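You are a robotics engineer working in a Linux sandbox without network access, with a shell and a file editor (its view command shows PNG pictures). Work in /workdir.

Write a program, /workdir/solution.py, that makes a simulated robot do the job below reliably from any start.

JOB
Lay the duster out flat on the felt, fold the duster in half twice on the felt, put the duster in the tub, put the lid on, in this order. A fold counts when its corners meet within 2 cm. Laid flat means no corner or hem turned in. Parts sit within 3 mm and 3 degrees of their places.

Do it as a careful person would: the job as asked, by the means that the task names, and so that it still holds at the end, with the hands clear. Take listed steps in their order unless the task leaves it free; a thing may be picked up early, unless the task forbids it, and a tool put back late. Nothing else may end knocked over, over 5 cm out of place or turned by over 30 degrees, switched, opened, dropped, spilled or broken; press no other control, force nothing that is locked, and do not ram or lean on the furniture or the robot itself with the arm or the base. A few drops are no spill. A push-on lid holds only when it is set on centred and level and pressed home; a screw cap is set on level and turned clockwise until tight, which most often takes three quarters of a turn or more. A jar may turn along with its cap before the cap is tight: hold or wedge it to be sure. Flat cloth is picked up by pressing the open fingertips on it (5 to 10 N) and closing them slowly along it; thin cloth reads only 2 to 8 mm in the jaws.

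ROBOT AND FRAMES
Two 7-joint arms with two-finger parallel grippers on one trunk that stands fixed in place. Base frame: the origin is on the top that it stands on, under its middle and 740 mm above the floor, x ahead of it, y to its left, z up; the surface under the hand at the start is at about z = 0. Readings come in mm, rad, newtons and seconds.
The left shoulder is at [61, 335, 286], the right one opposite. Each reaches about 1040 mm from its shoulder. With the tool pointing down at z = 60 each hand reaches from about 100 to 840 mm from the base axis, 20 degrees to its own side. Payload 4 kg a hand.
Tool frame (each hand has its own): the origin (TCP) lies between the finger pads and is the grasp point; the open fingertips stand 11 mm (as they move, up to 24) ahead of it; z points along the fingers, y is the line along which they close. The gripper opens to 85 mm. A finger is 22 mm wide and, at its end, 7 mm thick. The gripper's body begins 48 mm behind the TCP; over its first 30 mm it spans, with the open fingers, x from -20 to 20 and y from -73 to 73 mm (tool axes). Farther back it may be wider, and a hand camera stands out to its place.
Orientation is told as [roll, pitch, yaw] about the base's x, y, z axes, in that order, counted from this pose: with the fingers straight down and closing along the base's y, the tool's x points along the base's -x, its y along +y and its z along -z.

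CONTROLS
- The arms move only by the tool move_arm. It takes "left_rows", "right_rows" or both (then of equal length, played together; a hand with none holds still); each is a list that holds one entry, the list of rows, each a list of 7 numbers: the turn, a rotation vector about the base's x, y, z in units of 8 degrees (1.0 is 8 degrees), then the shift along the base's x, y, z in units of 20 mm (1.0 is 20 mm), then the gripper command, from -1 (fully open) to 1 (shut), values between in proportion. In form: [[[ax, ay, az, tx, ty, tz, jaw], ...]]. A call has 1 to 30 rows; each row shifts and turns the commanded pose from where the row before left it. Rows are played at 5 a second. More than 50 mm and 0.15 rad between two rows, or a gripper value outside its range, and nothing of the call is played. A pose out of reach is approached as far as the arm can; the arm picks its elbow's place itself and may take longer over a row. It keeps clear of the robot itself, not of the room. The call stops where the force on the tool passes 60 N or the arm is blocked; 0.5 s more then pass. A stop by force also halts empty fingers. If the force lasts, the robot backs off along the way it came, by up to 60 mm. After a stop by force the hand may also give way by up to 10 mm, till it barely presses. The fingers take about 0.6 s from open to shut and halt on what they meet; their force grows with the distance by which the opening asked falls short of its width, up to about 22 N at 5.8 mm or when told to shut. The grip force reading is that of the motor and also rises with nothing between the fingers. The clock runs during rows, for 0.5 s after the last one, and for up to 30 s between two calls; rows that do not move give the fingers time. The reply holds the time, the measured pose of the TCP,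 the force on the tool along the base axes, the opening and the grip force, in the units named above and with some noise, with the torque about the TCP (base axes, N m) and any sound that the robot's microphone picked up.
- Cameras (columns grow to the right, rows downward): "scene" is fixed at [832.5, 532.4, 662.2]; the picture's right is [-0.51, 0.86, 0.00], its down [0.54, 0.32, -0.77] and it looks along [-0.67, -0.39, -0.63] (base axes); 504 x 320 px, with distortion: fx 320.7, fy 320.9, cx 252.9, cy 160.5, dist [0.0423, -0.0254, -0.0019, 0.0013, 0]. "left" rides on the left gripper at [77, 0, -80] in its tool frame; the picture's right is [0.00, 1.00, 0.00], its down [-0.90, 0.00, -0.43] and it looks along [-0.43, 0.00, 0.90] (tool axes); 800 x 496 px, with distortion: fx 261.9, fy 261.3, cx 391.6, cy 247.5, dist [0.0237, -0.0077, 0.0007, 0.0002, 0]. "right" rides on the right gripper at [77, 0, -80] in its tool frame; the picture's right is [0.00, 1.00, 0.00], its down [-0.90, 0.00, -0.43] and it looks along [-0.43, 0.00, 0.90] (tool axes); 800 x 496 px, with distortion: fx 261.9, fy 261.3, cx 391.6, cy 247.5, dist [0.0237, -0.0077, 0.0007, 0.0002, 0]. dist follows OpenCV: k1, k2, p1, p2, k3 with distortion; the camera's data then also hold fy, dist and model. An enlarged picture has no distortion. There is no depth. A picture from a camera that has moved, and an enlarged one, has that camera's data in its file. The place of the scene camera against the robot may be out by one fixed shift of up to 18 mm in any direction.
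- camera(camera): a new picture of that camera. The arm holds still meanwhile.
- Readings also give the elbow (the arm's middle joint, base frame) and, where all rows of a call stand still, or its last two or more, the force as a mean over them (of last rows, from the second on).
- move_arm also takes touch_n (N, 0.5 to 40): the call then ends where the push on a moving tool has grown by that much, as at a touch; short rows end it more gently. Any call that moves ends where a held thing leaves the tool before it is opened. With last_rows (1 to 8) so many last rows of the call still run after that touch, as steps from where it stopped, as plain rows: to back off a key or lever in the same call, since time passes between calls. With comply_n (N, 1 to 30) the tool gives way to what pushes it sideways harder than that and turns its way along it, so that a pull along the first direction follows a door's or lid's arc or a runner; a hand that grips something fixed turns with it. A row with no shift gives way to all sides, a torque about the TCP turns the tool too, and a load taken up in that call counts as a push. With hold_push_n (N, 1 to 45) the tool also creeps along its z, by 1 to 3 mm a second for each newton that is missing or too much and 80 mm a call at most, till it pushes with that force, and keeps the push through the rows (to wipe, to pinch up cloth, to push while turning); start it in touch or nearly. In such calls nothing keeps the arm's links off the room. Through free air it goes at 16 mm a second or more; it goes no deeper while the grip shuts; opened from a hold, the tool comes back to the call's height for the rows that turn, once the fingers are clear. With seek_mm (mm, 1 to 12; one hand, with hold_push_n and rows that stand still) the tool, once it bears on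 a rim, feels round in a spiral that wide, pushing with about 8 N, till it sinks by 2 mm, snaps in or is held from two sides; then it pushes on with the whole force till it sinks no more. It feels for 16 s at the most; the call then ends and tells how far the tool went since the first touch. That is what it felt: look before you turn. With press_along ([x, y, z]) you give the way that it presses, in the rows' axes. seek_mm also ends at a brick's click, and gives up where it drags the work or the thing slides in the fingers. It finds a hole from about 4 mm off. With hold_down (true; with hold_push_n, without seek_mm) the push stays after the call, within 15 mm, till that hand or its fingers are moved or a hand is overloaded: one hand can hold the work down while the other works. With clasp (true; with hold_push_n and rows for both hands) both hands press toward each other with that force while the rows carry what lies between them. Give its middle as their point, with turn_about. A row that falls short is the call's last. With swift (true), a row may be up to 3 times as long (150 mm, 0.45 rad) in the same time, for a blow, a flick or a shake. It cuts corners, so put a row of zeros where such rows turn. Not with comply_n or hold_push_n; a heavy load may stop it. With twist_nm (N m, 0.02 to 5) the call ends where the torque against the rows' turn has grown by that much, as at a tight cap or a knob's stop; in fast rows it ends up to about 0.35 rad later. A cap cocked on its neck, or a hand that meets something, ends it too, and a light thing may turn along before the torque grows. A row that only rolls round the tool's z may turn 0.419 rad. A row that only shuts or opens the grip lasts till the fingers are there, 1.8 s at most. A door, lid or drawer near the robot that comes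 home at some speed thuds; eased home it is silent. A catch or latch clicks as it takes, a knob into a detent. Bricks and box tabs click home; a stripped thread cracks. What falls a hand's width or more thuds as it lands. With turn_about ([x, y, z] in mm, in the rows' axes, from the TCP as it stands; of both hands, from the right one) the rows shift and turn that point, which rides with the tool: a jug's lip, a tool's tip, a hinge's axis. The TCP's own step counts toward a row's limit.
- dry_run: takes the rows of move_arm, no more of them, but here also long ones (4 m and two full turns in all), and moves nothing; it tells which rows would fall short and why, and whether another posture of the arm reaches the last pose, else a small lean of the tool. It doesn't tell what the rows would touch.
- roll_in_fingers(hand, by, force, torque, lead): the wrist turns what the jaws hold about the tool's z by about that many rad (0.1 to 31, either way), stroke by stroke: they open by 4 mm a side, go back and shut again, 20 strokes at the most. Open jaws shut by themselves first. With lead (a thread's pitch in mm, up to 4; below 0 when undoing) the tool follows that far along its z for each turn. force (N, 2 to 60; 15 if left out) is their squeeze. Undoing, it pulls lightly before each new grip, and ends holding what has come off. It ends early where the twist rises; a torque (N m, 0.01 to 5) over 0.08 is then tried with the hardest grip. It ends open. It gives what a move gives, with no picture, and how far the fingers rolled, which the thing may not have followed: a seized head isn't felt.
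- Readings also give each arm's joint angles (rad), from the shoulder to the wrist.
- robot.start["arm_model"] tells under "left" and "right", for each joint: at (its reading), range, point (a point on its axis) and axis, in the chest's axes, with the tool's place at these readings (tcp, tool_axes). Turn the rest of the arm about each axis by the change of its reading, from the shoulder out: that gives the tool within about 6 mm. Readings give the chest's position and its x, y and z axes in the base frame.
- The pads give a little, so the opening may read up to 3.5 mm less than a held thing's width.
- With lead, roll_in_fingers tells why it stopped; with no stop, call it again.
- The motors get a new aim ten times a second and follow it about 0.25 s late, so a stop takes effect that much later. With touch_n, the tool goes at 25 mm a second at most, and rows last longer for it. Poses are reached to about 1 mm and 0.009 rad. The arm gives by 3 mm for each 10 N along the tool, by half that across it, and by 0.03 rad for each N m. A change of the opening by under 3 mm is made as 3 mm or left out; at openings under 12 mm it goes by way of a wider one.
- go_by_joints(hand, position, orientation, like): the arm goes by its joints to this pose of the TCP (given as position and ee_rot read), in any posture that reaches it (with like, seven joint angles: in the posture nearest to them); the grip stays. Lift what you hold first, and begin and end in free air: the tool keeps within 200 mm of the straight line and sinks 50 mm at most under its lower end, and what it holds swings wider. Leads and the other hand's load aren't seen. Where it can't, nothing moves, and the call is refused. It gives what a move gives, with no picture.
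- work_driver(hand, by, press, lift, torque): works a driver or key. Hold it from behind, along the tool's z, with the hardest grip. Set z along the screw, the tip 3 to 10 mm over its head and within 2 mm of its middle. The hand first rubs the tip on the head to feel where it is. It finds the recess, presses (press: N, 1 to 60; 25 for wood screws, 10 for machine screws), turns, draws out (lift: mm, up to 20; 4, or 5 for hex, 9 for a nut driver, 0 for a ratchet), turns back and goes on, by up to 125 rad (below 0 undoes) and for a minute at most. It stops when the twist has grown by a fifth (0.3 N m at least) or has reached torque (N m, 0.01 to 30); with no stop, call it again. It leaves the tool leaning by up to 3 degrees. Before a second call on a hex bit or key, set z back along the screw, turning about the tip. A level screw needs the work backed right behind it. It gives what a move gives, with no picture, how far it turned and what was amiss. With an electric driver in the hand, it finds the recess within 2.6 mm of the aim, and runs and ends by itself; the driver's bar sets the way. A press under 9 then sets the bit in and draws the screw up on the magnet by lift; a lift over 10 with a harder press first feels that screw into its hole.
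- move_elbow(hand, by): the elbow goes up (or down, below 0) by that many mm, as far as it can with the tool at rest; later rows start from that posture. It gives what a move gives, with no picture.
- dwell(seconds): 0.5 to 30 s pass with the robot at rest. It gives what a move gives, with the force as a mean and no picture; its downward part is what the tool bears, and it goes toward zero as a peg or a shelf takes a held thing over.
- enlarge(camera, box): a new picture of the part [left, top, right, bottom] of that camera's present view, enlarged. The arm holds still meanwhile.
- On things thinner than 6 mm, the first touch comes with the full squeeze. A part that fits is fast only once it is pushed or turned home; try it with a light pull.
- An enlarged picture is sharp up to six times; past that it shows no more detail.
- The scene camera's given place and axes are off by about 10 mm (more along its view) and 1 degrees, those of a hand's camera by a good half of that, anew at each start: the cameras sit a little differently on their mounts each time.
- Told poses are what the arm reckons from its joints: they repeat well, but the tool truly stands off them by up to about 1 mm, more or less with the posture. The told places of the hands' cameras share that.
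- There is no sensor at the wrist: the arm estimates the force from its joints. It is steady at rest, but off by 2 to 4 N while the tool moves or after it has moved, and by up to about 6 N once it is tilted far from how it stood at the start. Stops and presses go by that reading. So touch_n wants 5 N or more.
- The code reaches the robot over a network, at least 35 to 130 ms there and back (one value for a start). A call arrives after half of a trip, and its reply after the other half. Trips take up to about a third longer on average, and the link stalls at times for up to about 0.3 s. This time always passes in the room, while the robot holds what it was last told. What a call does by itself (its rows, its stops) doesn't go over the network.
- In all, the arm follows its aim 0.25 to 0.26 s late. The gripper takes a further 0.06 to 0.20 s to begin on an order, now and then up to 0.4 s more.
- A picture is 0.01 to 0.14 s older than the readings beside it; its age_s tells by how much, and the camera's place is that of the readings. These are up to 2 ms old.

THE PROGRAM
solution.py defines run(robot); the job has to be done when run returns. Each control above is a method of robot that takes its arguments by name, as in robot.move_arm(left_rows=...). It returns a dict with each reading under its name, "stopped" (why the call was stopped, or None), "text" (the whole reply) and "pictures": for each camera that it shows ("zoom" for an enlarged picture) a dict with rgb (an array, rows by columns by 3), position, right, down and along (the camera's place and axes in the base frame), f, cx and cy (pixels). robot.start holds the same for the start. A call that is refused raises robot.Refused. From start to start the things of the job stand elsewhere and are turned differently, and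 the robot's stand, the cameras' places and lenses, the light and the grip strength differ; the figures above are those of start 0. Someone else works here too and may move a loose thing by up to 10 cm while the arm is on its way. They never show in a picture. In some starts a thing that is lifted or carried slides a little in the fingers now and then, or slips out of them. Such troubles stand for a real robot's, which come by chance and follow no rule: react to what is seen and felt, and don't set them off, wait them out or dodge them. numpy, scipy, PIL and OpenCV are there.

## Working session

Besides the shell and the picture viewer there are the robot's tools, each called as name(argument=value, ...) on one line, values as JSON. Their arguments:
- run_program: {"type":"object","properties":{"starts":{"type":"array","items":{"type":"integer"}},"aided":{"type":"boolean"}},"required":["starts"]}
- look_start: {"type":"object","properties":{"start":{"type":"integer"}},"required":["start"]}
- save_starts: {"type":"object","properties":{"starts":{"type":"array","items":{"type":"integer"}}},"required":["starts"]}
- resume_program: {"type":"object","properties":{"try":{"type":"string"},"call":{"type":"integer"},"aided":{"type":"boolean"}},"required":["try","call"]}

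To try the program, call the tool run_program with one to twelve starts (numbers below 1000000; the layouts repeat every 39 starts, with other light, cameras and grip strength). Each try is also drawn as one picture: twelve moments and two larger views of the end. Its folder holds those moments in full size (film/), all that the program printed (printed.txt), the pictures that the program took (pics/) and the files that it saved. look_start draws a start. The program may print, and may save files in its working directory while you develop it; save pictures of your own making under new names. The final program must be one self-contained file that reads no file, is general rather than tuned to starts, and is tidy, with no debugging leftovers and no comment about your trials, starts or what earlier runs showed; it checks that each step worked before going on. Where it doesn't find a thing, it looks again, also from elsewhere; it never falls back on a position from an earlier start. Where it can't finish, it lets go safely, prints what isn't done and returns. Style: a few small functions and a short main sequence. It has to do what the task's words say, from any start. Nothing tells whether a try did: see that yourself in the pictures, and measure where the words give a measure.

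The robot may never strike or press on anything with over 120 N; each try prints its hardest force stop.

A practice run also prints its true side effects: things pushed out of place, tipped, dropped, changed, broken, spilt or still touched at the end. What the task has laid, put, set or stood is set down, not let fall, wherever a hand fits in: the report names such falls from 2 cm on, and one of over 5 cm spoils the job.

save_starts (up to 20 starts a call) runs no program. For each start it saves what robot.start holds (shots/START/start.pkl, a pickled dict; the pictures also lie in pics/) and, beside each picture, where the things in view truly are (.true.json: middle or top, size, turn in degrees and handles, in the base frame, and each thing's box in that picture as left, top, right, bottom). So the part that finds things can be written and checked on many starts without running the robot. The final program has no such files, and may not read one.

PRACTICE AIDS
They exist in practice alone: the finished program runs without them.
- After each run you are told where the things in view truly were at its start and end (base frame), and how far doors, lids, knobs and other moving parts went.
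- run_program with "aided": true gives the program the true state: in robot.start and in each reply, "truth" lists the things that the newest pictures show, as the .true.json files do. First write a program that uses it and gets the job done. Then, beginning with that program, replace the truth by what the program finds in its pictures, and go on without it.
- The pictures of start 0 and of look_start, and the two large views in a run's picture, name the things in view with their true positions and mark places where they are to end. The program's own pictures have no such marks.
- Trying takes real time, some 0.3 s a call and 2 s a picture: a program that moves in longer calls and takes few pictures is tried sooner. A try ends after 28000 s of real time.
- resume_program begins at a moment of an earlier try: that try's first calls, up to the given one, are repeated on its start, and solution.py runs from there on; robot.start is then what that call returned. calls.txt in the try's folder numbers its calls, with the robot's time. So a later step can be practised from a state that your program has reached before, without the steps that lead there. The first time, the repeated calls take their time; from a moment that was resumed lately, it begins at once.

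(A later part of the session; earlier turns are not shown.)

run_program(starts=[158,168,170,174,177,182,161,165,173,160,176,181], aided=true)

```text
start 158: the program ran to its end; ended at 491 s after 315 calls; force stops 0; side effects: none; picture: runs/147_start158/film.png
truly, at the start (base frame, mm): duster middle [199.0, 77.0, 17.0], its own corners [[311.0, 62.0, 5.0], [261.0, -10.0, 6.0], [125.0, 131.0, 1.0], [252.0, 153.0, 4.0]], 29% lying open; felt top [474.0, 276.0, 0.0], turned 45.0 degrees; duster tub top [768.0, 477.0, 4.0], turned 46.0 degrees; tub middle [768.0, 477.0, 25.0], turned 46.0 degrees; tub lid middle [545.0, 630.0, 17.0], turned -54.0 degrees
truly, at the end (base frame, mm): felt top [474.0, 276.0, 0.0], turned 45.0 degrees; tub middle [769.0, 478.0, 25.0], turned 46.0 degrees; tub lid middle [769.0, 479.0, 60.0], turned -44.0 degrees
[664]   folded? 297 1 n154 len 147 wid 303 area 1.951 way 5 [6, 287, 14, 292, 286, 293] [(-149, -47), (-145, -61), (140, -82), (142, -83)]
[738]   crease MISS n166 w40 s0F11 [('r', 2.0, (0.0)), ('l', 2.0, (0.22))] [(151, -3), (152, -4), (-135, -12), (-140, 2)] -> [(152, 1), (154, 1), (-122, 10), (-110, 8)]
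[820] HITCH 176 the pinch missed a layer
[833]   folded? 297 1 n184 len 147 wid 304 area 1.944 way 5 [6, 290, 7, 291, 294, 287] [(-155, -49), (-153, -55), (132, -86), (136, -86)]
[901]   crease MISS n197 w40 s1F11 [('r', 2.4, (0.0)), ('l', 2.0, (0.22))] [(150, 0), (146, -1), (-144, -7), (-141, -13)] -> [(147, -1), (146, -1), (-113, 0), (-108, -4)]
[985] HITCH 207 the pinch missed a layer
[997]   folded? 297 1 n215 len 149 wid 301 area 1.960 way 5 [6, 289, 5, 288, 291, 286] [(-154, -51), (-152, -56), (132, -89), (134, -88)]
[1061]   crease ok n225 w40 s2F7 [('r', 2.8, (0.0)), ('l', 3.2, (0.22))] [(148, 0), (147, -1), (-143, -9), (-140, -13)] -> [(148, 2), (147, 2), (-114, -3), (-110, -6)]
[1192]   folded? 148 1 n233 len 152 wid 156 area 1.022 way 105 [8, 8, 5, 13, 10, 9] [(63, -70), (67, -76), (67, -64), (70, -73)]
[1192]   packet 1 s2F7 SPREAD 12 [(-7, 0), (-1, -4), (3, 3), (5, 1)]
[1198]   stow plan 3.6 left (450,354,0 y-210 l2) (568,444,30 y-270 l16) (844,469,14 y-270 l23)
[1385]   neat? 1 n253 151x148 fill 0.96 out -5 rim -19.7 [4, 1, 3, 7, 4, 4]
[1385]   tubbed 1 SPREAD 4
The duster lies folded in the tub and the lid is on.
[1482] end t 490.6 calls 315 [(0.26), (0.57), (0.87), (0.94), (0.94), (0.96), (0.49), (0.49), (0.49), (0.26), (0.24)]

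start 168: the program ran to its end; ended at 930 s after 535 calls; force stops 0; side effects: none; picture: runs/147_start168/film.png
truly, at the start (base frame, mm): duster middle [196.0, 121.0, 17.0], its own corners [[274.0, 128.0, 1.0], [261.0, 52.0, 13.0], [118.0, 163.0, 1.0], [214.0, 217.0, 1.0]], 25% lying open; felt top [474.0, 276.0, 0.0], turned 45.0 degrees; duster tub top [760.0, 438.0, 4.0], turned 44.0 degrees; tub middle [760.0, 438.0, 25.0], turned 44.0 degrees; tub lid middle [449.0, 588.0, 17.0], turned 120.0 degrees
truly, at the end (base frame, mm): felt top [474.0, 276.0, 0.0], turned 45.0 degrees; tub middle [763.0, 440.0, 25.0], turned 44.0 degrees; tub lid middle [763.0, 440.0, 60.0], turned 134.0 degrees
[156] HITCH 34 the pinch did not hold
[661]   folded? 297 1 n137 len 146 wid 310 area 1.859 way 15 [285, 5, 282, 6, 288, 279] [(-143, -73), (-138, -70), (141, -67), (145, -72)]
[736]   crease ok n147 w40 s0F11 [('r', 5.2, (0.0)), ('l', 1.5, (0.22))] [(149, -9), (146, -5), (-138, -17), (-133, -14)] -> [(152, 4), (149, 5), (-111, 5), (-105, 5)]
[815]   folded? 148 0 n155 len 150 wid 158 area 1.005 way 105 [13, 14, 13, 7, 14, 9] [(52, -73), (59, -74), (61, -62), (65, -76)]
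[815]   packet 0 s0F11 SPREAD 14 [(-9, 2), (2, -8), (4, 6), (3, 0)]
[1653]   folded? 297 1 n283 len 150 wid 306 area 1.975 way 13 [289, 11, 287, 3, 290, 286] [(-145, -70), (-145, -59), (141, -79), (144, -78)]
[1706]   crease ok n294 w46 s0F7 [('r', 4.0, (0.0)), ('l', 1.2, (0.22))] [(149, -7), (146, -8), (-140, -4), (-139, -15)] -> [(151, -3), (149, -7), (-106, 4), (-98, -5)]
[1770]   folded? 148 0 n302 len 157 wid 157 area 1.035 way 105 [10, 17, 2, 11, 12, 15] [(62, -73), (64, -73), (65, -62), (75, -62)]
[1770]   packet 0 s0F7 SPREAD 17 [(-5, -1), (5, -2), (6, -4), (-6, 8)]
[2305]   folded? 297 1 n409 len 144 wid 308 area 1.878 way 17 [4, 281, 7, 281, 285, 278] [(-143, -79), (-139, -72), (138, -61), (141, -62)]
[2372]   crease MISS n422 w40 s0F7 [('r', 2.0, (0.0)), ('l', 2.8, (0.22))] [(139, -2), (143, -3), (-138, -11), (-142, -18)] -> [(140, 3), (144, -1), (-116, -5), (-112, -13)]
[2444] HITCH 432 the pinch missed a layer
[2457]   folded? 297 1 n440 len 148 wid 307 area 1.914 way 17 [5, 286, 11, 292, 288, 291] [(-153, -52), (-149, -62), (137, -76), (138, -73)]
[2505]   crease ok n451 w46 s1F11 [('r', 2.8, (0.0)), ('l', 2.8, (0.22))] [(147, 1), (148, 4), (-144, -2), (-139, -11)] -> [(147, 2), (148, 4), (-113, -2), (-107, -11)]
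[2567]   folded? 148 1 n459 len 152 wid 154 area 1.016 way 105 [16, 18, 6, 6, 6, 21] [(64, -74), (65, -68), (68, -72), (74, -55)]
[2567]   packet 1 s1F11 SPREAD 21 [(-12, 6), (1, -3), (7, -3), (5, 0)]
[2574]   stow plan 3.8 left (451,352,0 y-210 l2) (562,410,30 y-271 l16) (838,429,14 y-271 l23)
[2716]   neat? 1 n479 152x147 fill 0.96 out -12 rim -22.1 [8, 10, 6, 4, 5, 11]
[2716]   tubbed 1 SPREAD 9
The duster lies folded in the tub and the lid is on.
[2812] end t 929.5 calls 535 [(0.23), (0.26), (0.32), (0.48), (0.96), (0.97), (0.46), (0.25), (0.71), (0.75), (0.92), (0.94), (0.97), (0.49), (0.26), (0.68), (0.89), (0.95), (0.96), (0.96), (0.47), (0.48), (0.25), (0.24)]

start 170: the program ran to its end; ended at 1701 s after 991 calls; force stops 0; side effects: none; picture: runs/147_start170/film.png
truly, at the start (base frame, mm): duster middle [205.0, 68.0, 17.0], its own corners [[305.0, 94.0, 1.0], [298.0, 15.0, 13.0], [117.0, 94.0, 1.0], [231.0, 167.0, 4.0]], 28% lying open; felt top [474.0, 276.0, 0.0], turned 45.0 degrees; duster tub top [724.0, 378.0, 4.0], turned -41.0 degrees; tub middle [724.0, 378.0, 25.0], turned -41.0 degrees; tub lid middle [499.0, 596.0, 17.0], turned -126.0 degrees
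truly, at the end (base frame, mm): duster middle [393.0, 259.0, 2.0], its own corners [[379.0, 58.0, 11.0], [211.0, 271.0, 1.0], [396.0, 461.0, 1.0], [587.0, 248.0, 7.0]], 96% lying open; felt top [474.0, 276.0, 0.0], turned 45.0 degrees; duster tub top [724.0, 378.0, 4.0], turned -41.0 degrees; tub middle [724.0, 378.0, 25.0], turned -41.0 degrees; tub lid middle [499.0, 596.0, 17.0], turned -126.0 degrees
[471]   folded? 297 1 n121 len 148 wid 309 area 1.954 way 15 [291, 11, 288, 10, 292, 287] [(-145, -74), (-144, -63), (142, -69), (147, -69)]
[534]   crease ok n132 w46 s0F11 [('r', 3.6, (0.0)), ('l', 2.8, (0.22))] [(145, 1), (149, 1), (-141, -3), (-142, -14)] -> [(159, 16), (165, 12), (-96, -10), (-95, -18)]
[620]   folded? 148 0 n140 len 154 wid 176 area 1.079 way 105 [38, 6, 43, 28, 41, 37] [(42, -54), (52, -81), (79, -54), (85, -56)]
[620]   packet 0 s0F11 SPREAD 43 [(-7, -23), (19, -12), (-7, 15), (-5, 20)]
[705] HITCH 150 the duster slipped out of the fingers
[1093] HITCH 217 the duster caught on a finger
[1524]   folded? 297 1 n314 len 149 wid 308 area 1.891 way 10 [11, 284, 9, 275, 281, 277] [(-146, -53), (-139, -48), (133, -86), (136, -75)]
[1607]   crease MISS n326 w46 s0F11 [('r', 2.4, (0.0)), ('l', 4.8, (0.22))] [(146, -5), (149, 6), (-135, -3), (-127, 2)] -> [(153, 5), (157, 12), (-100, 4), (-95, 13)]
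[1685] HITCH 336 the pinch missed a layer
[1697]   folded? 297 1 n344 len 145 wid 309 area 1.908 way 10 [16, 293, 7, 277, 281, 289] [(-145, -61), (-141, -56), (135, -81), (148, -71)]
[1767]   crease MISS n356 w40 s1F7 [('r', 2.0, (0.0)), ('l', 2.8, (0.22))] [(144, -10), (156, 1), (-137, -8), (-133, -2)] -> [(142, -9), (156, 3), (-107, -4), (-87, -4)]
[1841] HITCH 366 the pinch missed a layer
[1853]   folded? 297 0 n374 len 147 wid 311 area 1.928 way 10 [16, 296, 9, 280, 285, 291] [(-141, -74), (-137, -73), (143, -67), (154, -56)]
[2718] HITCH 558 the duster caught on a finger
[3005] HITCH 642 the duster caught on a finger
[3695] HITCH 796 a corner stays tucked under
[3753] HITCH 817 the duster caught on a finger
[3895] HITCH 857 the duster caught on a finger
[3949] HITCH 875 the duster caught on a finger
[4284] HITCH 964 the duster caught on a finger
[4376] EXC SystemError('time limit') [('run', 1662), ('fold_and_stow', 1518), ('flatten', 1139), ('outline', 1715), ('outline', 676), ('look_down', 1711), ('look_down', 651), ('view_from', 621), ('picture', 608), ('g', 1684)]
[4376] end t 1701.0 calls 992 [(0.26), (0.77), (0.89), (0.96), (0.96), (0.49), (0.27), (0.27), (0.41), (0.91), (0.95), (0.94), (0.94), (0.95), (0.47), (0.48), (0.48), (0.53), (0.73), (0.8), (0.92), (0.93), (0.68), (0.68), (0.95), (0.96), (0.96), (0.95), (0.95), (0.68), (0.58), (0.67), (0.92), (0.93), (0.68), (0.69), (0.97), (0.94), (0.94), (0.93), (0.94), (0.78), (0.93), (0.94), (0.69), (0.69)]

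start 174: the program ran to its end; ended at 833 s after 470 calls; force stops 0; side effects: none; picture: runs/147_start174/film.png
truly, at the start (base frame, mm): duster middle [183.0, 77.0, 17.0], its own corners [[276.0, 114.0, 2.0], [264.0, 29.0, 5.0], [78.0, 87.0, 1.0], [202.0, 169.0, 1.0]], 27% lying open; felt top [474.0, 276.0, 0.0], turned 45.0 degrees; duster tub top [743.0, 408.0, 4.0], turned 135.0 degrees; tub middle [743.0, 408.0, 25.0], turned 135.0 degrees; tub lid middle [493.0, 632.0, 17.0], turned 112.0 degrees
truly, at the end (base frame, mm): felt top [474.0, 276.0, 0.0], turned 45.0 degrees; tub middle [745.0, 409.0, 25.0], turned 135.0 degrees; tub lid middle [746.0, 409.0, 60.0], turned 135.0 degrees
[1393] HITCH 243 a corner stays tucked under
[1769]   folded? 297 1 n313 len 152 wid 308 area 1.965 way 15 [289, 6, 289, 9, 286, 292] [(-143, -70), (-140, -78), (146, -73), (149, -72)]
[1835]   crease MISS n326 w40 s0F7 [('r', 2.4, (0.0)), ('l', 3.5, (0.22))] [(149, -6), (152, -5), (-137, -20), (-140, -11)] -> [(149, -6), (154, -4), (-128, 3), (-112, -3)]
[1910] HITCH 336 the pinch missed a layer
[1923]   folded? 297 1 n344 len 146 wid 303 area 1.953 way 15 [293, 6, 291, 6, 297, 288] [(-153, -69), (-147, -67), (141, -76), (144, -74)]
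[1981]   crease MISS n357 w40 s1F11 [('r', 2.1, (0.0)), ('l', 3.1, (0.22))] [(151, 1), (147, -2), (-146, -16), (-140, -14)] -> [(146, 0), (143, -2), (-114, -15), (-108, -14)]
[2037] HITCH 369 the pinch missed a layer
[2049]   folded? 297 1 n377 len 146 wid 302 area 1.953 way 15 [293, 8, 292, 3, 295, 290] [(-152, -68), (-149, -67), (141, -78), (143, -75)]
[2100]   crease MISS n388 w40 s2F7 [('r', 2.1, (0.0)), ('l', 2.4, (0.22))] [(150, 2), (149, -2), (-145, -16), (-142, -15)] -> [(150, 1), (150, 0), (-111, -19), (-106, -18)]
[2162] HITCH 400 the pinch missed a layer
[2174]   folded? 297 1 n408 len 146 wid 304 area 1.945 way 15 [294, 6, 290, 2, 292, 292] [(-151, -69), (-150, -67), (140, -78), (142, -78)]
[2209]   crease ok n417 w46 s3F7 [('r', 2.8, (0.0)), ('l', 3.1, (0.22))] [(148, -1), (150, -1), (-143, -18), (-142, -16)] -> [(149, 2), (152, 1), (-110, -9), (-109, -7)]
[2259]   folded? 148 1 n425 len 153 wid 154 area 1.021 way 105 [9, 10, 15, 5, 15, 6] [(65, -68), (67, -74), (70, -59), (72, -74)]
[2259]   packet 1 s3F7 SPREAD 15 [(-9, 2), (-1, -3), (6, 4), (5, -2)]
[2264]   stow plan 2.3 left (444,353,0 y-210 l2) (545,377,30 y-270 l8) (821,400,14 y-270 l11)
[2421]   neat? 1 n446 152x147 fill 0.95 out -4 rim -10.8 [6, 5, 11, 3, 10, 7]
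[2421]   tubbed 1 SPREAD 8
The duster lies folded in the tub and the lid is on.
[2467] end t 833.2 calls 470 [(0.24), (0.63), (0.66), (0.72), (0.86), (0.9), (0.91), (0.68), (0.69), (0.96), (0.96), (0.89), (0.95), (0.96), (0.49), (0.49), (0.49), (0.49), (0.26), (0.24)]

start 177: the program ran to its end; ended at 752 s after 475 calls; force stops 0; side effects: none; picture: runs/147_start177/film.png
truly, at the start (base frame, mm): duster middle [192.0, -4.0, 17.0], its own corners [[281.0, -25.0, 1.0], [234.0, -95.0, 14.0], [105.0, 63.0, 1.0], [249.0, 45.0, 6.0]], 26% lying open; felt top [474.0, 276.0, 0.0], turned 45.0 degrees; duster tub top [738.0, 358.0, 4.0], turned 139.0 degrees; tub middle [738.0, 358.0, 25.0], turned 139.0 degrees; tub lid middle [461.0, 581.0, 17.0], turned -172.0 degrees
truly, at the end (base frame, mm): felt top [474.0, 276.0, 0.0], turned 45.0 degrees; tub middle [739.0, 358.0, 25.0], turned 139.0 degrees; tub lid middle [739.0, 359.0, 60.0], turned -131.0 degrees
[1331] HITCH 257 the duster caught on a finger
[1577] HITCH 310 the duster lies out of reach
[1636] HITCH 328 the duster caught on a finger
[2024]   folded? 297 1 n411 len 149 wid 306 area 1.956 way -169 [5, 287, 29, 290, 284, 294] [(-152, -38), (-149, -67), (135, -82), (138, -84)]
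[2065]   crease ok n422 w40 s0F11 [('l', 2.6, (0.0)), ('r', 3.2, (0.34))] [(154, 24), (149, -5), (-138, -18), (-134, -17)] -> [(145, 15), (145, -12), (-115, -15), (-100, -22)]
[2143]   folded? 148 1 n430 len 153 wid 152 area 1.000 way 105 [6, 6, 17, 22, 6, 22] [(-75, -72), (-71, -67), (-71, -50), (-70, -72)]
[2143]   packet 1 s0F11 SPREAD 22 [(-15, -1), (2, 0), (7, 3), (7, -2)]
[2148]   stow plan 3.5 left (354,280,0 y-120 l14) (538,377,30 y-266 l7) (815,370,14 y-266 l11)
[2275]   neat? 1 n450 151x151 fill 0.95 out -1 rim -7.4 [5, 9, 11, 13, 10, 14]
[2275]   tubbed 1 SPREAD 11
The duster lies folded in the tub and the lid is on.
[2332] end t 751.6 calls 475 [(0.23), (0.37), (0.46), (0.31), (0.59), (0.44), (0.89), (0.94), (0.94), (0.8), (0.94), (0.94), (0.94), (0.96), (0.88), (0.95), (0.95), (0.49), (0.25), (0.25)]

start 182: the program ran to its end; ended at 1701 s after 973 calls; force stops 0; side effects: duster is still touched; picture: runs/147_start182/film.png
truly, at the start (base frame, mm): duster middle [182.0, 41.0, 16.0], its own corners [[266.0, 43.0, 1.0], [231.0, -34.0, 5.0], [109.0, 93.0, 1.0], [211.0, 128.0, 1.0]], 25% lying open; felt top [474.0, 276.0, 0.0], turned 45.0 degrees; duster tub top [682.0, 392.0, 4.0], turned 69.0 degrees; tub middle [682.0, 392.0, 25.0], turned 69.0 degrees; tub lid middle [514.0, 621.0, 17.0], turned 74.0 degrees
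truly, at the end (base frame, mm): duster middle [406.0, 280.0, 3.0], its own corners [[400.0, 84.0, 1.0], [236.0, 268.0, 1.0], [411.0, 440.0, 0.0], [548.0, 282.0, 5.0]], 87% lying open; felt top [474.0, 276.0, 0.0], turned 45.0 degrees; duster tub top [682.0, 392.0, 4.0], turned 69.0 degrees; tub middle [682.0, 392.0, 25.0], turned 69.0 degrees; tub lid middle [514.0, 621.0, 17.0], turned 74.0 degrees
[518] HITCH 125 the duster lies out of reach
[1893] HITCH 383 the duster caught on a finger
[2370] HITCH 487 the duster slipped out of the fingers
[2508] HITCH 514 the pinch did not hold
[3157] HITCH 661 the duster lies out of reach
[3192] HITCH 679 the duster caught on a finger
[3963] HITCH 835 the duster lies out of reach
[4252] HITCH 922 the duster caught on a finger
[4403] EXC SystemError('time limit') [('run', 1662), ('fold_and_stow', 1518), ('flatten', 1154), ('spread', 1010), ('draw_down', 993), ('wipe_off', 1797), ('wipe_off', 880), ('rub', 460), ('play', 418), ('g', 1684)]
[4403] end t 1701.1 calls 974 [(0.23), (0.64), (0.86), (0.95), (0.95), (0.94), (0.94), (0.94), (0.95), (0.92), (0.93), (0.93), (0.93), (0.7), (0.95), (0.95), (0.95), (0.68), (0.92), (0.78), (0.93), (0.93), (0.95), (0.68), (0.44), (0.48), (0.6), (0.76), (0.66), (0.81), (0.88), (0.89), (0.89), (0.88), (0.82), (0.55), (0.67), (0.87), (0.89), (0.88), (0.88), (0.88), (0.91), (0.91), (0.9)]

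start 161: the program ran to its end; ended at 1702 s after 1023 calls; force stops 0; side effects: none; picture: runs/147_start161/film.png
truly, at the start (base frame, mm): duster middle [-101.0, -161.0, 16.0], its own corners [[-20.0, -154.0, 1.0], [-18.0, -230.0, 16.0], [-194.0, -141.0, 1.0], [-150.0, -82.0, 1.0]], 27% lying open; felt top [262.0, 64.0, 0.0], turned 45.0 degrees; duster tub top [517.0, 169.0, 4.0], turned 37.0 degrees; tub middle [517.0, 169.0, 25.0], turned 37.0 degrees; tub lid middle [263.0, 504.0, 17.0], turned 76.0 degrees
truly, at the end (base frame, mm): duster middle [259.0, 24.0, 3.0], its own corners [[445.0, 4.0, 2.0], [344.0, -89.0, 3.0], [164.0, 120.0, 2.0], [246.0, 193.0, 1.0]], 69% lying open; felt top [262.0, 64.0, 0.0], turned 45.0 degrees; duster tub top [517.0, 169.0, 4.0], turned 37.0 degrees; tub middle [517.0, 169.0, 25.0], turned 37.0 degrees; tub lid middle [263.0, 504.0, 17.0], turned 76.0 degrees
[450] HITCH 109 no clear way for the left and right arm
[536] HITCH 128 the pinch did not hold
[1668]   folded? 297 1 n298 len 147 wid 309 area 1.854 way 48 [292, 7, 285, 37, 288, 288] [(-146, -69), (-142, -75), (140, -39), (146, -68)]
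[1737]   crease MISS n310 w40 s0F7 [('r', 2.3, (0.0)), ('l', 2.3, (0.34))] [(145, 29), (151, 0), (-140, -22), (-136, -28)] -> [(159, 30), (163, 17), (-113, -11), (-95, -31)]
[1764] HITCH 312 the pinch missed a layer
[1780]   folded? 297 0 n321 len 148 wid 300 area 1.825 way 48 [294, 17, 279, 17, 290, 282] [(-140, -67), (-136, -83), (141, -53), (153, -57)]
[2450] HITCH 425 the pinch took nothing
[2679] HITCH 470 the pinch did not hold
[2940]   folded? 297 1 n534 len 151 wid 304 area 1.983 way -163 [291, 16, 285, 26, 297, 281] [(-152, -64), (-139, -43), (139, -83), (145, -69)]
[3000]   crease ok n545 w46 s0F11 [('l', 3.6, (0.0)), ('r', 3.6, (0.22))] [(142, 24), (155, 3), (-136, -20), (-142, -7)] -> [(143, 26), (157, 6), (-96, -18), (-98, -10)]
[3048]   folded? 148 0 n553 len 163 wid 160 area 1.066 way 75 [33, 2, 35, 37, 32, 36] [(-78, -60), (-77, -61), (-54, -82), (-45, -48)]
[3048]   packet 0 s0F11 SPREAD 36 [(-15, -19), (20, -9), (-2, 15), (-2, 14)]
[3242] HITCH 608 the duster caught on a finger
[3721] HITCH 738 the duster caught on a finger
[3896] HITCH 777 the duster caught on a finger
[4099] HITCH 838 the duster caught on a finger
[4151] HITCH 856 the duster caught on a finger
[4739] HITCH 1018 the duster caught on a finger
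[4747] EXC SystemError('time limit') [('run', 1662), ('fold_and_stow', 1518), ('flatten', 1139), ('outline', 1715), ('outline', 676), ('look_down', 1711), ('look_down', 651), ('view_from', 621), ('picture', 608), ('g', 1684)]
[4747] end t 1702.3 calls 1024 [(0.26), (0.42), (0.52), (0.51), (0.52), (0.37), (0.53), (0.91), (0.95), (0.96), (0.46), (0.46), (0.5), (0.5), (0.45), (0.46), (0.47), (0.51), (0.97), (0.96), (0.5), (0.27), (0.44), (0.89), (0.92), (0.92), (0.91), (0.94), (0.95), (0.68), (0.69), (0.95), (0.84), (0.94), (0.96), (0.96), (0.96), (0.96), (0.67), (0.67), (0.95), (0.96), (0.69)]

start 165: the program ran to its end; ended at 1701 s after 956 calls; force stops 0; side effects: none; picture: runs/147_start165/film.png
truly, at the start (base frame, mm): duster middle [-87.0, -156.0, 17.0], its own corners [[17.0, -188.0, 2.0], [-40.0, -250.0, 10.0], [-147.0, -93.0, 1.0], [-55.0, -49.0, 1.0]], 29% lying open; felt top [262.0, 64.0, 0.0], turned 45.0 degrees; duster tub top [584.0, 226.0, 4.0], turned 48.0 degrees; tub middle [584.0, 226.0, 25.0], turned 48.0 degrees; tub lid middle [325.0, 392.0, 17.0], turned 85.0 degrees
truly, at the end (base frame, mm): duster middle [300.0, 66.0, 2.0], its own corners [[507.0, 83.0, 1.0], [279.0, 262.0, 5.0], [93.0, 46.0, 3.0], [316.0, -133.0, 1.0]], 96% lying open; felt top [262.0, 64.0, 0.0], turned 45.0 degrees; duster tub top [584.0, 226.0, 4.0], turned 48.0 degrees; tub middle [584.0, 226.0, 25.0], turned 48.0 degrees; tub lid middle [325.0, 392.0, 17.0], turned 85.0 degrees
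34, -78), (143, -55), (156, -62)]
[2468]   crease MISS n457 w40 s1F7 [('l', 2.1, (0.0)), ('r', 2.8, (0.22))] [(145, 3), (157, -4), (-134, -12), (-141, -15)] -> [(145, 2), (157, -5), (-121, 7), (-111, -7)]
[2516] HITCH 467 the pinch missed a layer
[2526]   folded? 297 1 n475 len 150 wid 303 area 1.968 way 166 [12, 295, 18, 290, 295, 290] [(-146, -68), (-145, -79), (144, -59), (150, -68)]
[2585]   crease MISS n485 w46 s2F11 [('l', 2.1, (0.0)), ('r', 2.4, (0.22))] [(145, 7), (151, -1), (-144, -6), (-144, -18)] -> [(147, 4), (151, -4), (-109, -8), (-107, -18)]
[2644] HITCH 495 the pinch missed a layer
[2655]   folded? 297 1 n503 len 148 wid 305 area 1.952 way 166 [9, 289, 21, 286, 288, 287] [(-155, -58), (-155, -49), (130, -76), (131, -90)]
[2701]   crease MISS n514 w46 s3F7 [('l', 2.4, (0.0)), ('r', 3.1, (0.22))] [(142, 9), (145, -4), (-144, -13), (-143, -21)] -> [(146, 12), (149, -1), (-110, -8), (-109, -17)]
[2757] HITCH 524 the pinch missed a layer
[2769]   folded? 297 1 n532 len 146 wid 305 area 1.967 way 166 [7, 293, 19, 287, 298, 283] [(-159, -50), (-154, -47), (126, -82), (136, -91)]
[2810]   crease MISS n542 w40 s4F11 [('l', 2.4, (0.0)), ('r', 3.8, (0.22))] [(142, 8), (153, 2), (-140, -12), (-145, -17)] -> [(144, 10), (154, 4), (-111, -11), (-112, -16)]
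[2859] HITCH 553 the pinch missed a layer
[2869]   folded? 297 1 n561 len 150 wid 311 area 1.992 way 166 [12, 291, 20, 288, 298, 281] [(-162, -39), (-153, -31), (120, -98), (133, -85)]
[2914]   crease MISS n571 w46 s5F11 [('l', 2.1, (0.0)), ('r', 2.4, (0.22))] [(145, 5), (154, 21), (-136, -1), (-143, -11)] -> [(150, 9), (159, 25), (-101, 1), (-107, -18)]
[2973] HITCH 581 the pinch missed a layer
[2984]   folded? 297 0 n589 len 157 wid 316 area 2.052 way 166 [19, 293, 34, 287, 310, 272] [(-168, -28), (-150, -22), (109, -104), (136, -85)]
[3491] HITCH 708 the pinch did not hold
[4289] HITCH 886 the pinch did not hold
[4541] EXC SystemError('time limit') [('run', 1662), ('fold_and_stow', 1518), ('flatten', 1142), ('tidy', 1120), ('outline', 1715), ('outline', 676), ('look_down', 1711), ('look_down', 651), ('view_from', 621), ('picture', 608), ('g', 1684)]
[4541] end t 1700.8 calls 957 [(0.27), (0.42), (0.72), (0.87), (0.94), (0.95), (0.68), (0.68), (0.98), (0.98), (0.49), (0.27), (0.45), (0.57), (0.91), (0.92), (0.95), (0.49), (0.48), (0.49), (0.49), (0.49), (0.5), (0.51), (0.36), (0.67), (0.6), (0.75), (0.75), (0.78), (0.96), (0.97), (0.7), (0.71), (0.96), (0.97), (0.68), (0.68), (0.68), (0.66), (0.94)]

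start 173: the program ran to its end; ended at 1701 s after 997 calls; force stops 0; side effects: none; picture: runs/147_start173/film.png
truly, at the start (base frame, mm): duster middle [-36.0, -181.0, 16.0], its own corners [[57.0, -204.0, 1.0], [5.0, -274.0, 11.0], [-106.0, -128.0, 1.0], [-29.0, -97.0, 1.0]], 26% lying open; felt top [262.0, 64.0, 0.0], turned 45.0 degrees; duster tub top [513.0, 195.0, 4.0], turned 53.0 degrees; tub middle [513.0, 195.0, 25.0], turned 53.0 degrees; tub lid middle [270.0, 378.0, 17.0], turned 35.0 degrees
truly, at the end (base frame, mm): duster middle [296.0, 72.0, 4.0], its own corners [[348.0, 220.0, 7.0], [343.0, 212.0, 13.0], [387.0, -42.0, 6.0], [390.0, -39.0, 1.0]], 48% lying open; felt top [262.0, 64.0, 0.0], turned 45.0 degrees; duster tub top [513.0, 195.0, 4.0], turned 53.0 degrees; tub middle [513.0, 195.0, 25.0], turned 53.0 degrees; tub lid middle [268.0, 382.0, 17.0], turned 34.0 degrees
n 144 wid 308 area 1.924 way -167 [9, 282, 2, 290, 290, 282] [(-150, -53), (-142, -56), (139, -77), (140, -75)]
[1523]   crease ok n312 w46 s0F11 [('l', 3.5, (0.0)), ('r', 3.5, (0.22))] [(145, 6), (153, 10), (-137, -9), (-137, -11)] -> [(140, 0), (151, 5), (-112, 2), (-109, -17)]
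[1646]   folded? 148 0 n320 len 155 wid 159 area 1.034 way 75 [28, 21, 22, 4, 24, 29] [(-74, -74), (-72, -53), (-53, -74), (-51, -71)]
[1646]   packet 0 s0F11 SPREAD 29 [(-15, 9), (3, -12), (6, -10), (6, 12)]
[2421] HITCH 452 a corner stays tucked under
[2530] HITCH 491 no clear way for the left arm
[2545] HITCH 506 no clear way for the left arm
[3069]   folded? 297 0 n645 len 146 wid 304 area 1.822 way -167 [267, 23, 290, 18, 278, 277] [(-140, -72), (-128, -53), (138, -69), (149, -55)]
[4027] HITCH 863 a corner stays tucked under
[4214]   folded? 297 1 n913 len 151 wid 314 area 1.954 way -170 [18, 280, 3, 282, 279, 282] [(-133, -68), (-132, -85), (146, -64), (149, -66)]
[4267]   crease MISS n929 w46 s0F11 [('l', 2.4, (0.0)), ('r', 4.0, (0.22))] [(144, 10), (144, -7), (-138, -16), (-135, -15)] -> [(153, 20), (146, 1), (-110, -2), (-110, 2)]
[4327] HITCH 939 the pinch missed a layer
[4339]   folded? 297 1 n947 len 150 wid 307 area 2.005 way -170 [14, 290, 11, 292, 291, 291] [(-141, -69), (-140, -82), (149, -53), (150, -61)]
[4384]   crease MISS n962 w46 s1F7 [('l', 2.4, (0.0)), ('r', 3.3, (0.22))] [(150, 15), (150, 2), (-141, -9), (-140, -1)] -> [(149, 18), (149, 5), (-97, -16), (-93, -12)]
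[4423] HITCH 973 the pinch missed a layer
[4431]   folded? 297 1 n981 len 148 wid 307 area 2.003 way -170 [12, 292, 9, 296, 301, 288] [(-149, -73), (-140, -68), (147, -67), (152, -60)]
[4478]   crease MISS n993 w46 s2F11 [('l', 2.4, (0.0)), ('r', 3.3, (0.22))] [(146, 9), (154, 4), (-141, -9), (-146, -2)] -> [(141, 6), (148, 1), (-109, -2), (-108, 1)]
[4497] EXC SystemError('time limit') [('run', 1662), ('fold_and_stow', 1513), ('fold_again', 1834), ('fold_again', 1377), ('take_crease', 1827), ('take_crease', 1359), ('straighten', 1019), ('hover', 826), ('go', 576), ('travel', 548), ('can_follow', 408), ('g', 1684)]
[4497] end t 1701.0 calls 998 [(0.25), (0.49), (0.64), (0.97), (0.49), (0.5), (0.51), (0.95), (0.96), (0.98), (0.97), (0.48), (0.26), (0.3), (0.53), (0.92), (0.95), (0.96), (0.91), (0.96), (0.96), (0.96), (0.96), (0.96), (0.96), (0.68), (0.94), (0.95), (0.46), (0.88), (0.95), (0.95), (0.96), (0.65), (0.67), (0.95), (0.97), (0.94), (0.94), (0.96), (0.93), (0.96), (0.49), (0.5), (0.5)]

start 160: the program ran to its end; ended at 1704 s after 1026 calls; force stops 0; side effects: duster is still touched; picture: runs/147_start160/film.png
truly, at the start (base frame, mm): duster middle [242.0, 443.0, 17.0], its own corners [[169.0, 367.0, 1.0], [146.0, 443.0, 6.0], [339.0, 484.0, 1.0], [297.0, 372.0, 1.0]], 26% lying open; felt top [160.0, 70.0, 0.0], turned -90.0 degrees; duster tub top [64.0, -166.0, 4.0], turned 90.0 degrees; tub middle [64.0, -166.0, 25.0], turned 90.0 degrees; tub lid middle [413.0, -197.0, 17.0], turned 152.0 degrees
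truly, at the end (base frame, mm): duster middle [-42.0, 110.0, 204.0], its own corners [[7.0, -4.0, 316.0], [31.0, 42.0, 110.0], [-36.0, 239.0, 69.0], [-28.0, 224.0, 310.0]], 23% lying open; felt top [160.0, 70.0, 0.0], turned -90.0 degrees; duster tub top [63.0, -169.0, 4.0], turned 91.0 degrees; tub middle [63.0, -169.0, 25.0], turned 91.0 degrees; tub lid middle [413.0, -197.0, 17.0], turned 152.0 degrees
er does not lie open where it should
[1327]   folded? 297 1 n294 len 153 wid 309 area 1.974 way 178 [9, 291, 9, 285, 288, 289] [(-144, -68), (-141, -76), (144, -73), (147, -65)]
[1401]   crease ok n305 w46 s0F11 [('l', 2.9, (0.0)), ('r', 2.5, (0.1))] [(148, -9), (151, -1), (-141, -10), (-137, -18)] -> [(154, -1), (158, 3), (-98, -12), (-95, -18)]
[1494]   folded? 148 0 n313 len 156 wid 161 area 1.046 way 90 [7, 21, 14, 12, 25, 9] [(-79, -65), (-73, -61), (-68, -68), (-54, -68)]
[1494]   packet 0 s0F11 SPREAD 25 [(2, -1), (3, -15), (-5, 5), (-1, 11)]
[2353] HITCH 442 the pinch did not hold
[2715] HITCH 531 there is no way to lay the duster from this hold
[3524] HITCH 747 the duster caught on a finger
[3920]   folded? 297 1 n831 len 148 wid 310 area 1.944 way 174 [15, 278, 6, 287, 286, 279] [(-146, -59), (-138, -66), (140, -75), (141, -74)]
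[3969]   crease MISS n843 w46 s0F11 [('l', 2.5, (0.0)), ('r', 2.9, (0.1))] [(141, 0), (150, 7), (-137, -16), (-136, -17)] -> [(143, 1), (152, 2), (-95, -19), (-91, -20)]
[4013] HITCH 854 the pinch missed a layer
[4023]   folded? 297 1 n862 len 149 wid 307 area 2.006 way 174 [17, 287, 13, 294, 299, 282] [(-155, -56), (-143, -61), (138, -80), (144, -77)]
[4086]   crease MISS n874 w40 s1F11 [('l', 2.2, (0.0)), ('r', 3.2, (0.1))] [(144, 3), (156, 8), (-138, -12), (-143, -9)] -> [(141, -1), (153, 2), (-126, 7), (-112, -5)]
[4150] HITCH 884 the pinch missed a layer
[4161]   folded? 297 1 n892 len 149 wid 308 area 2.017 way 174 [12, 287, 10, 296, 292, 291] [(-148, -60), (-143, -63), (144, -77), (148, -70)]
[4202]   crease ok n901 w40 s2F11 [('l', 2.9, (0.0)), ('r', 3.6, (0.1))] [(145, 5), (150, 8), (-146, -5), (-142, -12)] -> [(140, 2), (146, 0), (-115, -2), (-110, -9)]
[4248]   folded? 148 0 n909 len 155 wid 158 area 1.032 way 90 [14, 18, 9, 6, 13, 14] [(-73, -58), (-71, -71), (-69, -71), (-64, -69)]
[4248]   packet 0 s2F11 SPREAD 14 [(-9, 4), (2, -5), (4, 0), (4, 2)]
[4307] HITCH 919 the pinch did not hold
[4817] EXC SystemError('time limit') [('run', 1662), ('fold_and_stow', 1518), ('flatten', 1154), ('spread', 1003), ('hang', 870), ('right_elbows', 468), ('g', 1684)]
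[4817] end t 1703.8 calls 1027 [(0.24), (0.43), (0.68), (0.66), (0.69), (0.94), (0.95), (0.96), (0.96), (0.96), (0.96), (0.49), (0.26), (0.4), (0.46), (0.6), (0.58), (0.59), (0.57), (0.62), (0.75), (0.74), (0.72), (0.79), (0.77), (0.91), (0.92), (0.68), (0.68), (0.93), (0.95), (0.95), (0.95), (0.96), (0.49), (0.5), (0.5), (0.26), (0.25), (0.42), (0.35), (0.62)]

start 176: the program ran to its end; ended at 1700 s after 981 calls; force stops 0; side effects: none; picture: runs/147_start176/film.png
truly, at the start (base frame, mm): duster middle [150.0, -48.0, 16.0], its own corners [[227.0, -60.0, 1.0], [183.0, -131.0, 3.0], [115.0, 4.0, 1.0], [189.0, 35.0, 2.0]], 25% lying open; felt top [403.0, 205.0, 0.0], turned 45.0 degrees; duster tub top [648.0, 342.0, 4.0], turned 53.0 degrees; tub middle [648.0, 342.0, 25.0], turned 53.0 degrees; tub lid middle [413.0, 512.0, 17.0], turned 80.0 degrees
truly, at the end (base frame, mm): duster middle [342.0, 226.0, 2.0], its own corners [[541.0, 223.0, 1.0], [341.0, 352.0, 4.0], [177.0, 221.0, 1.0], [333.0, 29.0, 1.0]], 92% lying open; felt top [403.0, 205.0, 0.0], turned 45.0 degrees; duster tub top [648.0, 342.0, 4.0], turned 53.0 degrees; tub middle [648.0, 342.0, 25.0], turned 53.0 degrees; tub lid middle [414.0, 514.0, 17.0], turned 80.0 degrees
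[229] HITCH 57 the pinch did not hold
[1338] HITCH 246 the duster caught on a finger
[1918] HITCH 370 the pinch did not hold
[2464] HITCH 479 a corner stays tucked under
[2771]   folded? 297 0 n577 len 147 wid 309 area 1.838 way -166 [11, 289, 27, 262, 287, 264] [(-145, -64), (-120, -74), (143, -77), (144, -66)]
[2827] HITCH 587 the pinch did not hold
[3459]   folded? 297 1 n755 len 149 wid 307 area 1.993 way -162 [4, 289, 5, 291, 293, 287] [(-144, -79), (-143, -74), (144, -76), (148, -75)]
[3517]   crease ok n769 w40 s0F7 [('l', 3.6, (0.0)), ('r', 2.9, (0.34))] [(150, -5), (148, 0), (-143, -16), (-139, -17)] -> [(149, -9), (148, -4), (-115, -12), (-110, -11)]
[3585]   folded? 148 0 n777 len 156 wid 159 area 1.040 way 105 [7, 21, 20, 9, 22, 4] [(-80, -54), (-77, -76), (-71, -72), (-69, -70)]
[3585]   packet 0 s0F7 SPREAD 22 [(-14, 6), (2, -6), (8, 2), (4, -3)]
[4016] HITCH 857 the duster caught on a finger
[4053] HITCH 875 the duster caught on a finger
[4166] HITCH 898 the duster slipped out of the fingers
[4464] EXC SystemError('time limit') [('run', 1662), ('fold_and_stow', 1518), ('flatten', 1142), ('tidy', 1117), ('sweep_corners', 1111), ('sweep_out', 1784), ('sweep_out', 1056), ('touch_down', 834), ('feel', 442), ('play', 418), ('g', 1684)]
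[4464] end t 1700.3 calls 982 [(0.23), (0.56), (0.59), (0.26), (0.69), (0.69), (0.91), (0.93), (0.66), (0.68), (0.95), (0.97), (0.98), (0.98), (0.97), (0.98), (0.98), (0.69), (0.69), (0.68), (0.96), (0.96), (0.99), (0.99), (0.99), (0.99), (0.97), (0.46), (0.47), (0.88), (0.94), (0.94), (0.96), (0.68), (0.98), (0.5), (0.26), (0.53), (0.79), (0.93), (0.95), (0.96), (0.88), (0.88), (0.91)]

start 181: the program ran to its end; ended at 1707 s after 998 calls; force stops 0; side effects: none; picture: runs/147_start181/film.png
truly, at the start (base frame, mm): duster middle [-18.0, -142.0, 16.0], its own corners [[73.0, -114.0, 1.0], [80.0, -190.0, 4.0], [-98.0, -115.0, 1.0], [-13.0, -58.0, 1.0]], 28% lying open; felt top [332.0, 134.0, 0.0], turned 45.0 degrees; duster tub top [598.0, 263.0, 4.0], turned 45.0 degrees; tub middle [598.0, 263.0, 25.0], turned 45.0 degrees; tub lid middle [341.0, 523.0, 17.0], turned -158.0 degrees
truly, at the end (base frame, mm): duster middle [357.0, 149.0, 2.0], its own corners [[418.0, 296.0, 1.0], [438.0, 7.0, 1.0], [436.0, 10.0, 6.0], [407.0, 297.0, 5.0]], 51% lying open; felt top [332.0, 134.0, 0.0], turned 45.0 degrees; duster tub top [598.0, 263.0, 4.0], turned 45.0 degrees; tub middle [598.0, 263.0, 25.0], turned 45.0 degrees; tub lid middle [341.0, 523.0, 17.0], turned -158.0 degrees
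[637] HITCH 173 the pinch did not hold
[957]   folded? 297 1 n224 len 149 wid 308 area 1.964 way 47 [290, 9, 287, 28, 295, 282] [(-149, -67), (-144, -73), (138, -74), (145, -47)]
[1037]   crease ok n234 w46 s0F11 [('r', 4.5, (0.0)), ('l', 2.8, (0.46))] [(152, 24), (146, -4), (-141, -16), (-136, -22)] -> [(152, 15), (146, -6), (-109, -14), (-95, -18)]
[1128]   folded? 148 0 n242 len 156 wid 160 area 1.044 way 135 [27, 16, 7, 12, 18, 19] [(52, -75), (62, -77), (69, -77), (74, -62)]
[1128]   packet 0 s0F11 SPREAD 26 [(2, -13), (4, -2), (4, 5), (-11, 10)]
[1897] HITCH 362 the duster caught on a finger
[2345] HITCH 448 the duster caught on a finger
[2552] HITCH 500 the duster caught on a finger
[2665] HITCH 538 the pinch did not hold
[2943]   folded? 297 0 n610 len 154 wid 308 area 2.023 way 47 [289, 11, 289, 15, 296, 282] [(-151, -70), (-144, -76), (138, -77), (145, -65)]
[3480]   folded? 297 0 n749 len 151 wid 306 area 1.971 way 48 [291, 13, 281, 16, 296, 276] [(-150, -72), (-135, -78), (141, -72), (146, -61)]
[3686] HITCH 784 the duster slipped out of the fingers
[4290] HITCH 921 a corner does not lie open where it should
[4428]   folded? 297 1 n963 len 152 wid 306 area 1.970 way -167 [291, 10, 280, 18, 284, 287] [(-138, -89), (-135, -71), (145, -64), (152, -62)]
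[4460]   crease MISS n975 w46 s0F11 [('l', 2.1, (0.0)), ('r', 2.4, (0.22))] [(147, 12), (152, -6), (-139, -17), (-133, -19)] -> [(149, 11), (149, -10), (-110, -5), (-108, -4)]
[4504] HITCH 986 the pinch missed a layer
[4515]   folded? 297 1 n994 len 148 wid 301 area 1.966 way -167 [290, 6, 288, 12, 287, 292] [(-132, -87), (-129, -97), (154, -48), (157, -49)]
[4529] EXC SystemError('time limit') [('run', 1662), ('fold_and_stow', 1513), ('fold_again', 1834), ('fold_again', 1376), ('hover', 828), ('picture', 610), ('g', 1684)]
[4529] end t 1706.5 calls 999 [(0.26), (0.53), (0.91), (0.92), (0.96), (0.7), (0.71), (0.7), (0.96), (0.49), (0.26), (0.41), (0.84), (0.95), (0.95), (0.72), (0.73), (0.76), (0.71), (0.95), (0.96), (0.97), (0.96), (0.97), (0.97), (0.97), (0.94), (0.98), (0.51), (0.54), (0.68), (0.9), (0.95), (0.95), (0.49), (0.88), (0.47), (0.6), (0.95), (0.95), (0.69), (0.69), (0.97), (0.97), (0.97), (0.49), (0.49)]
```

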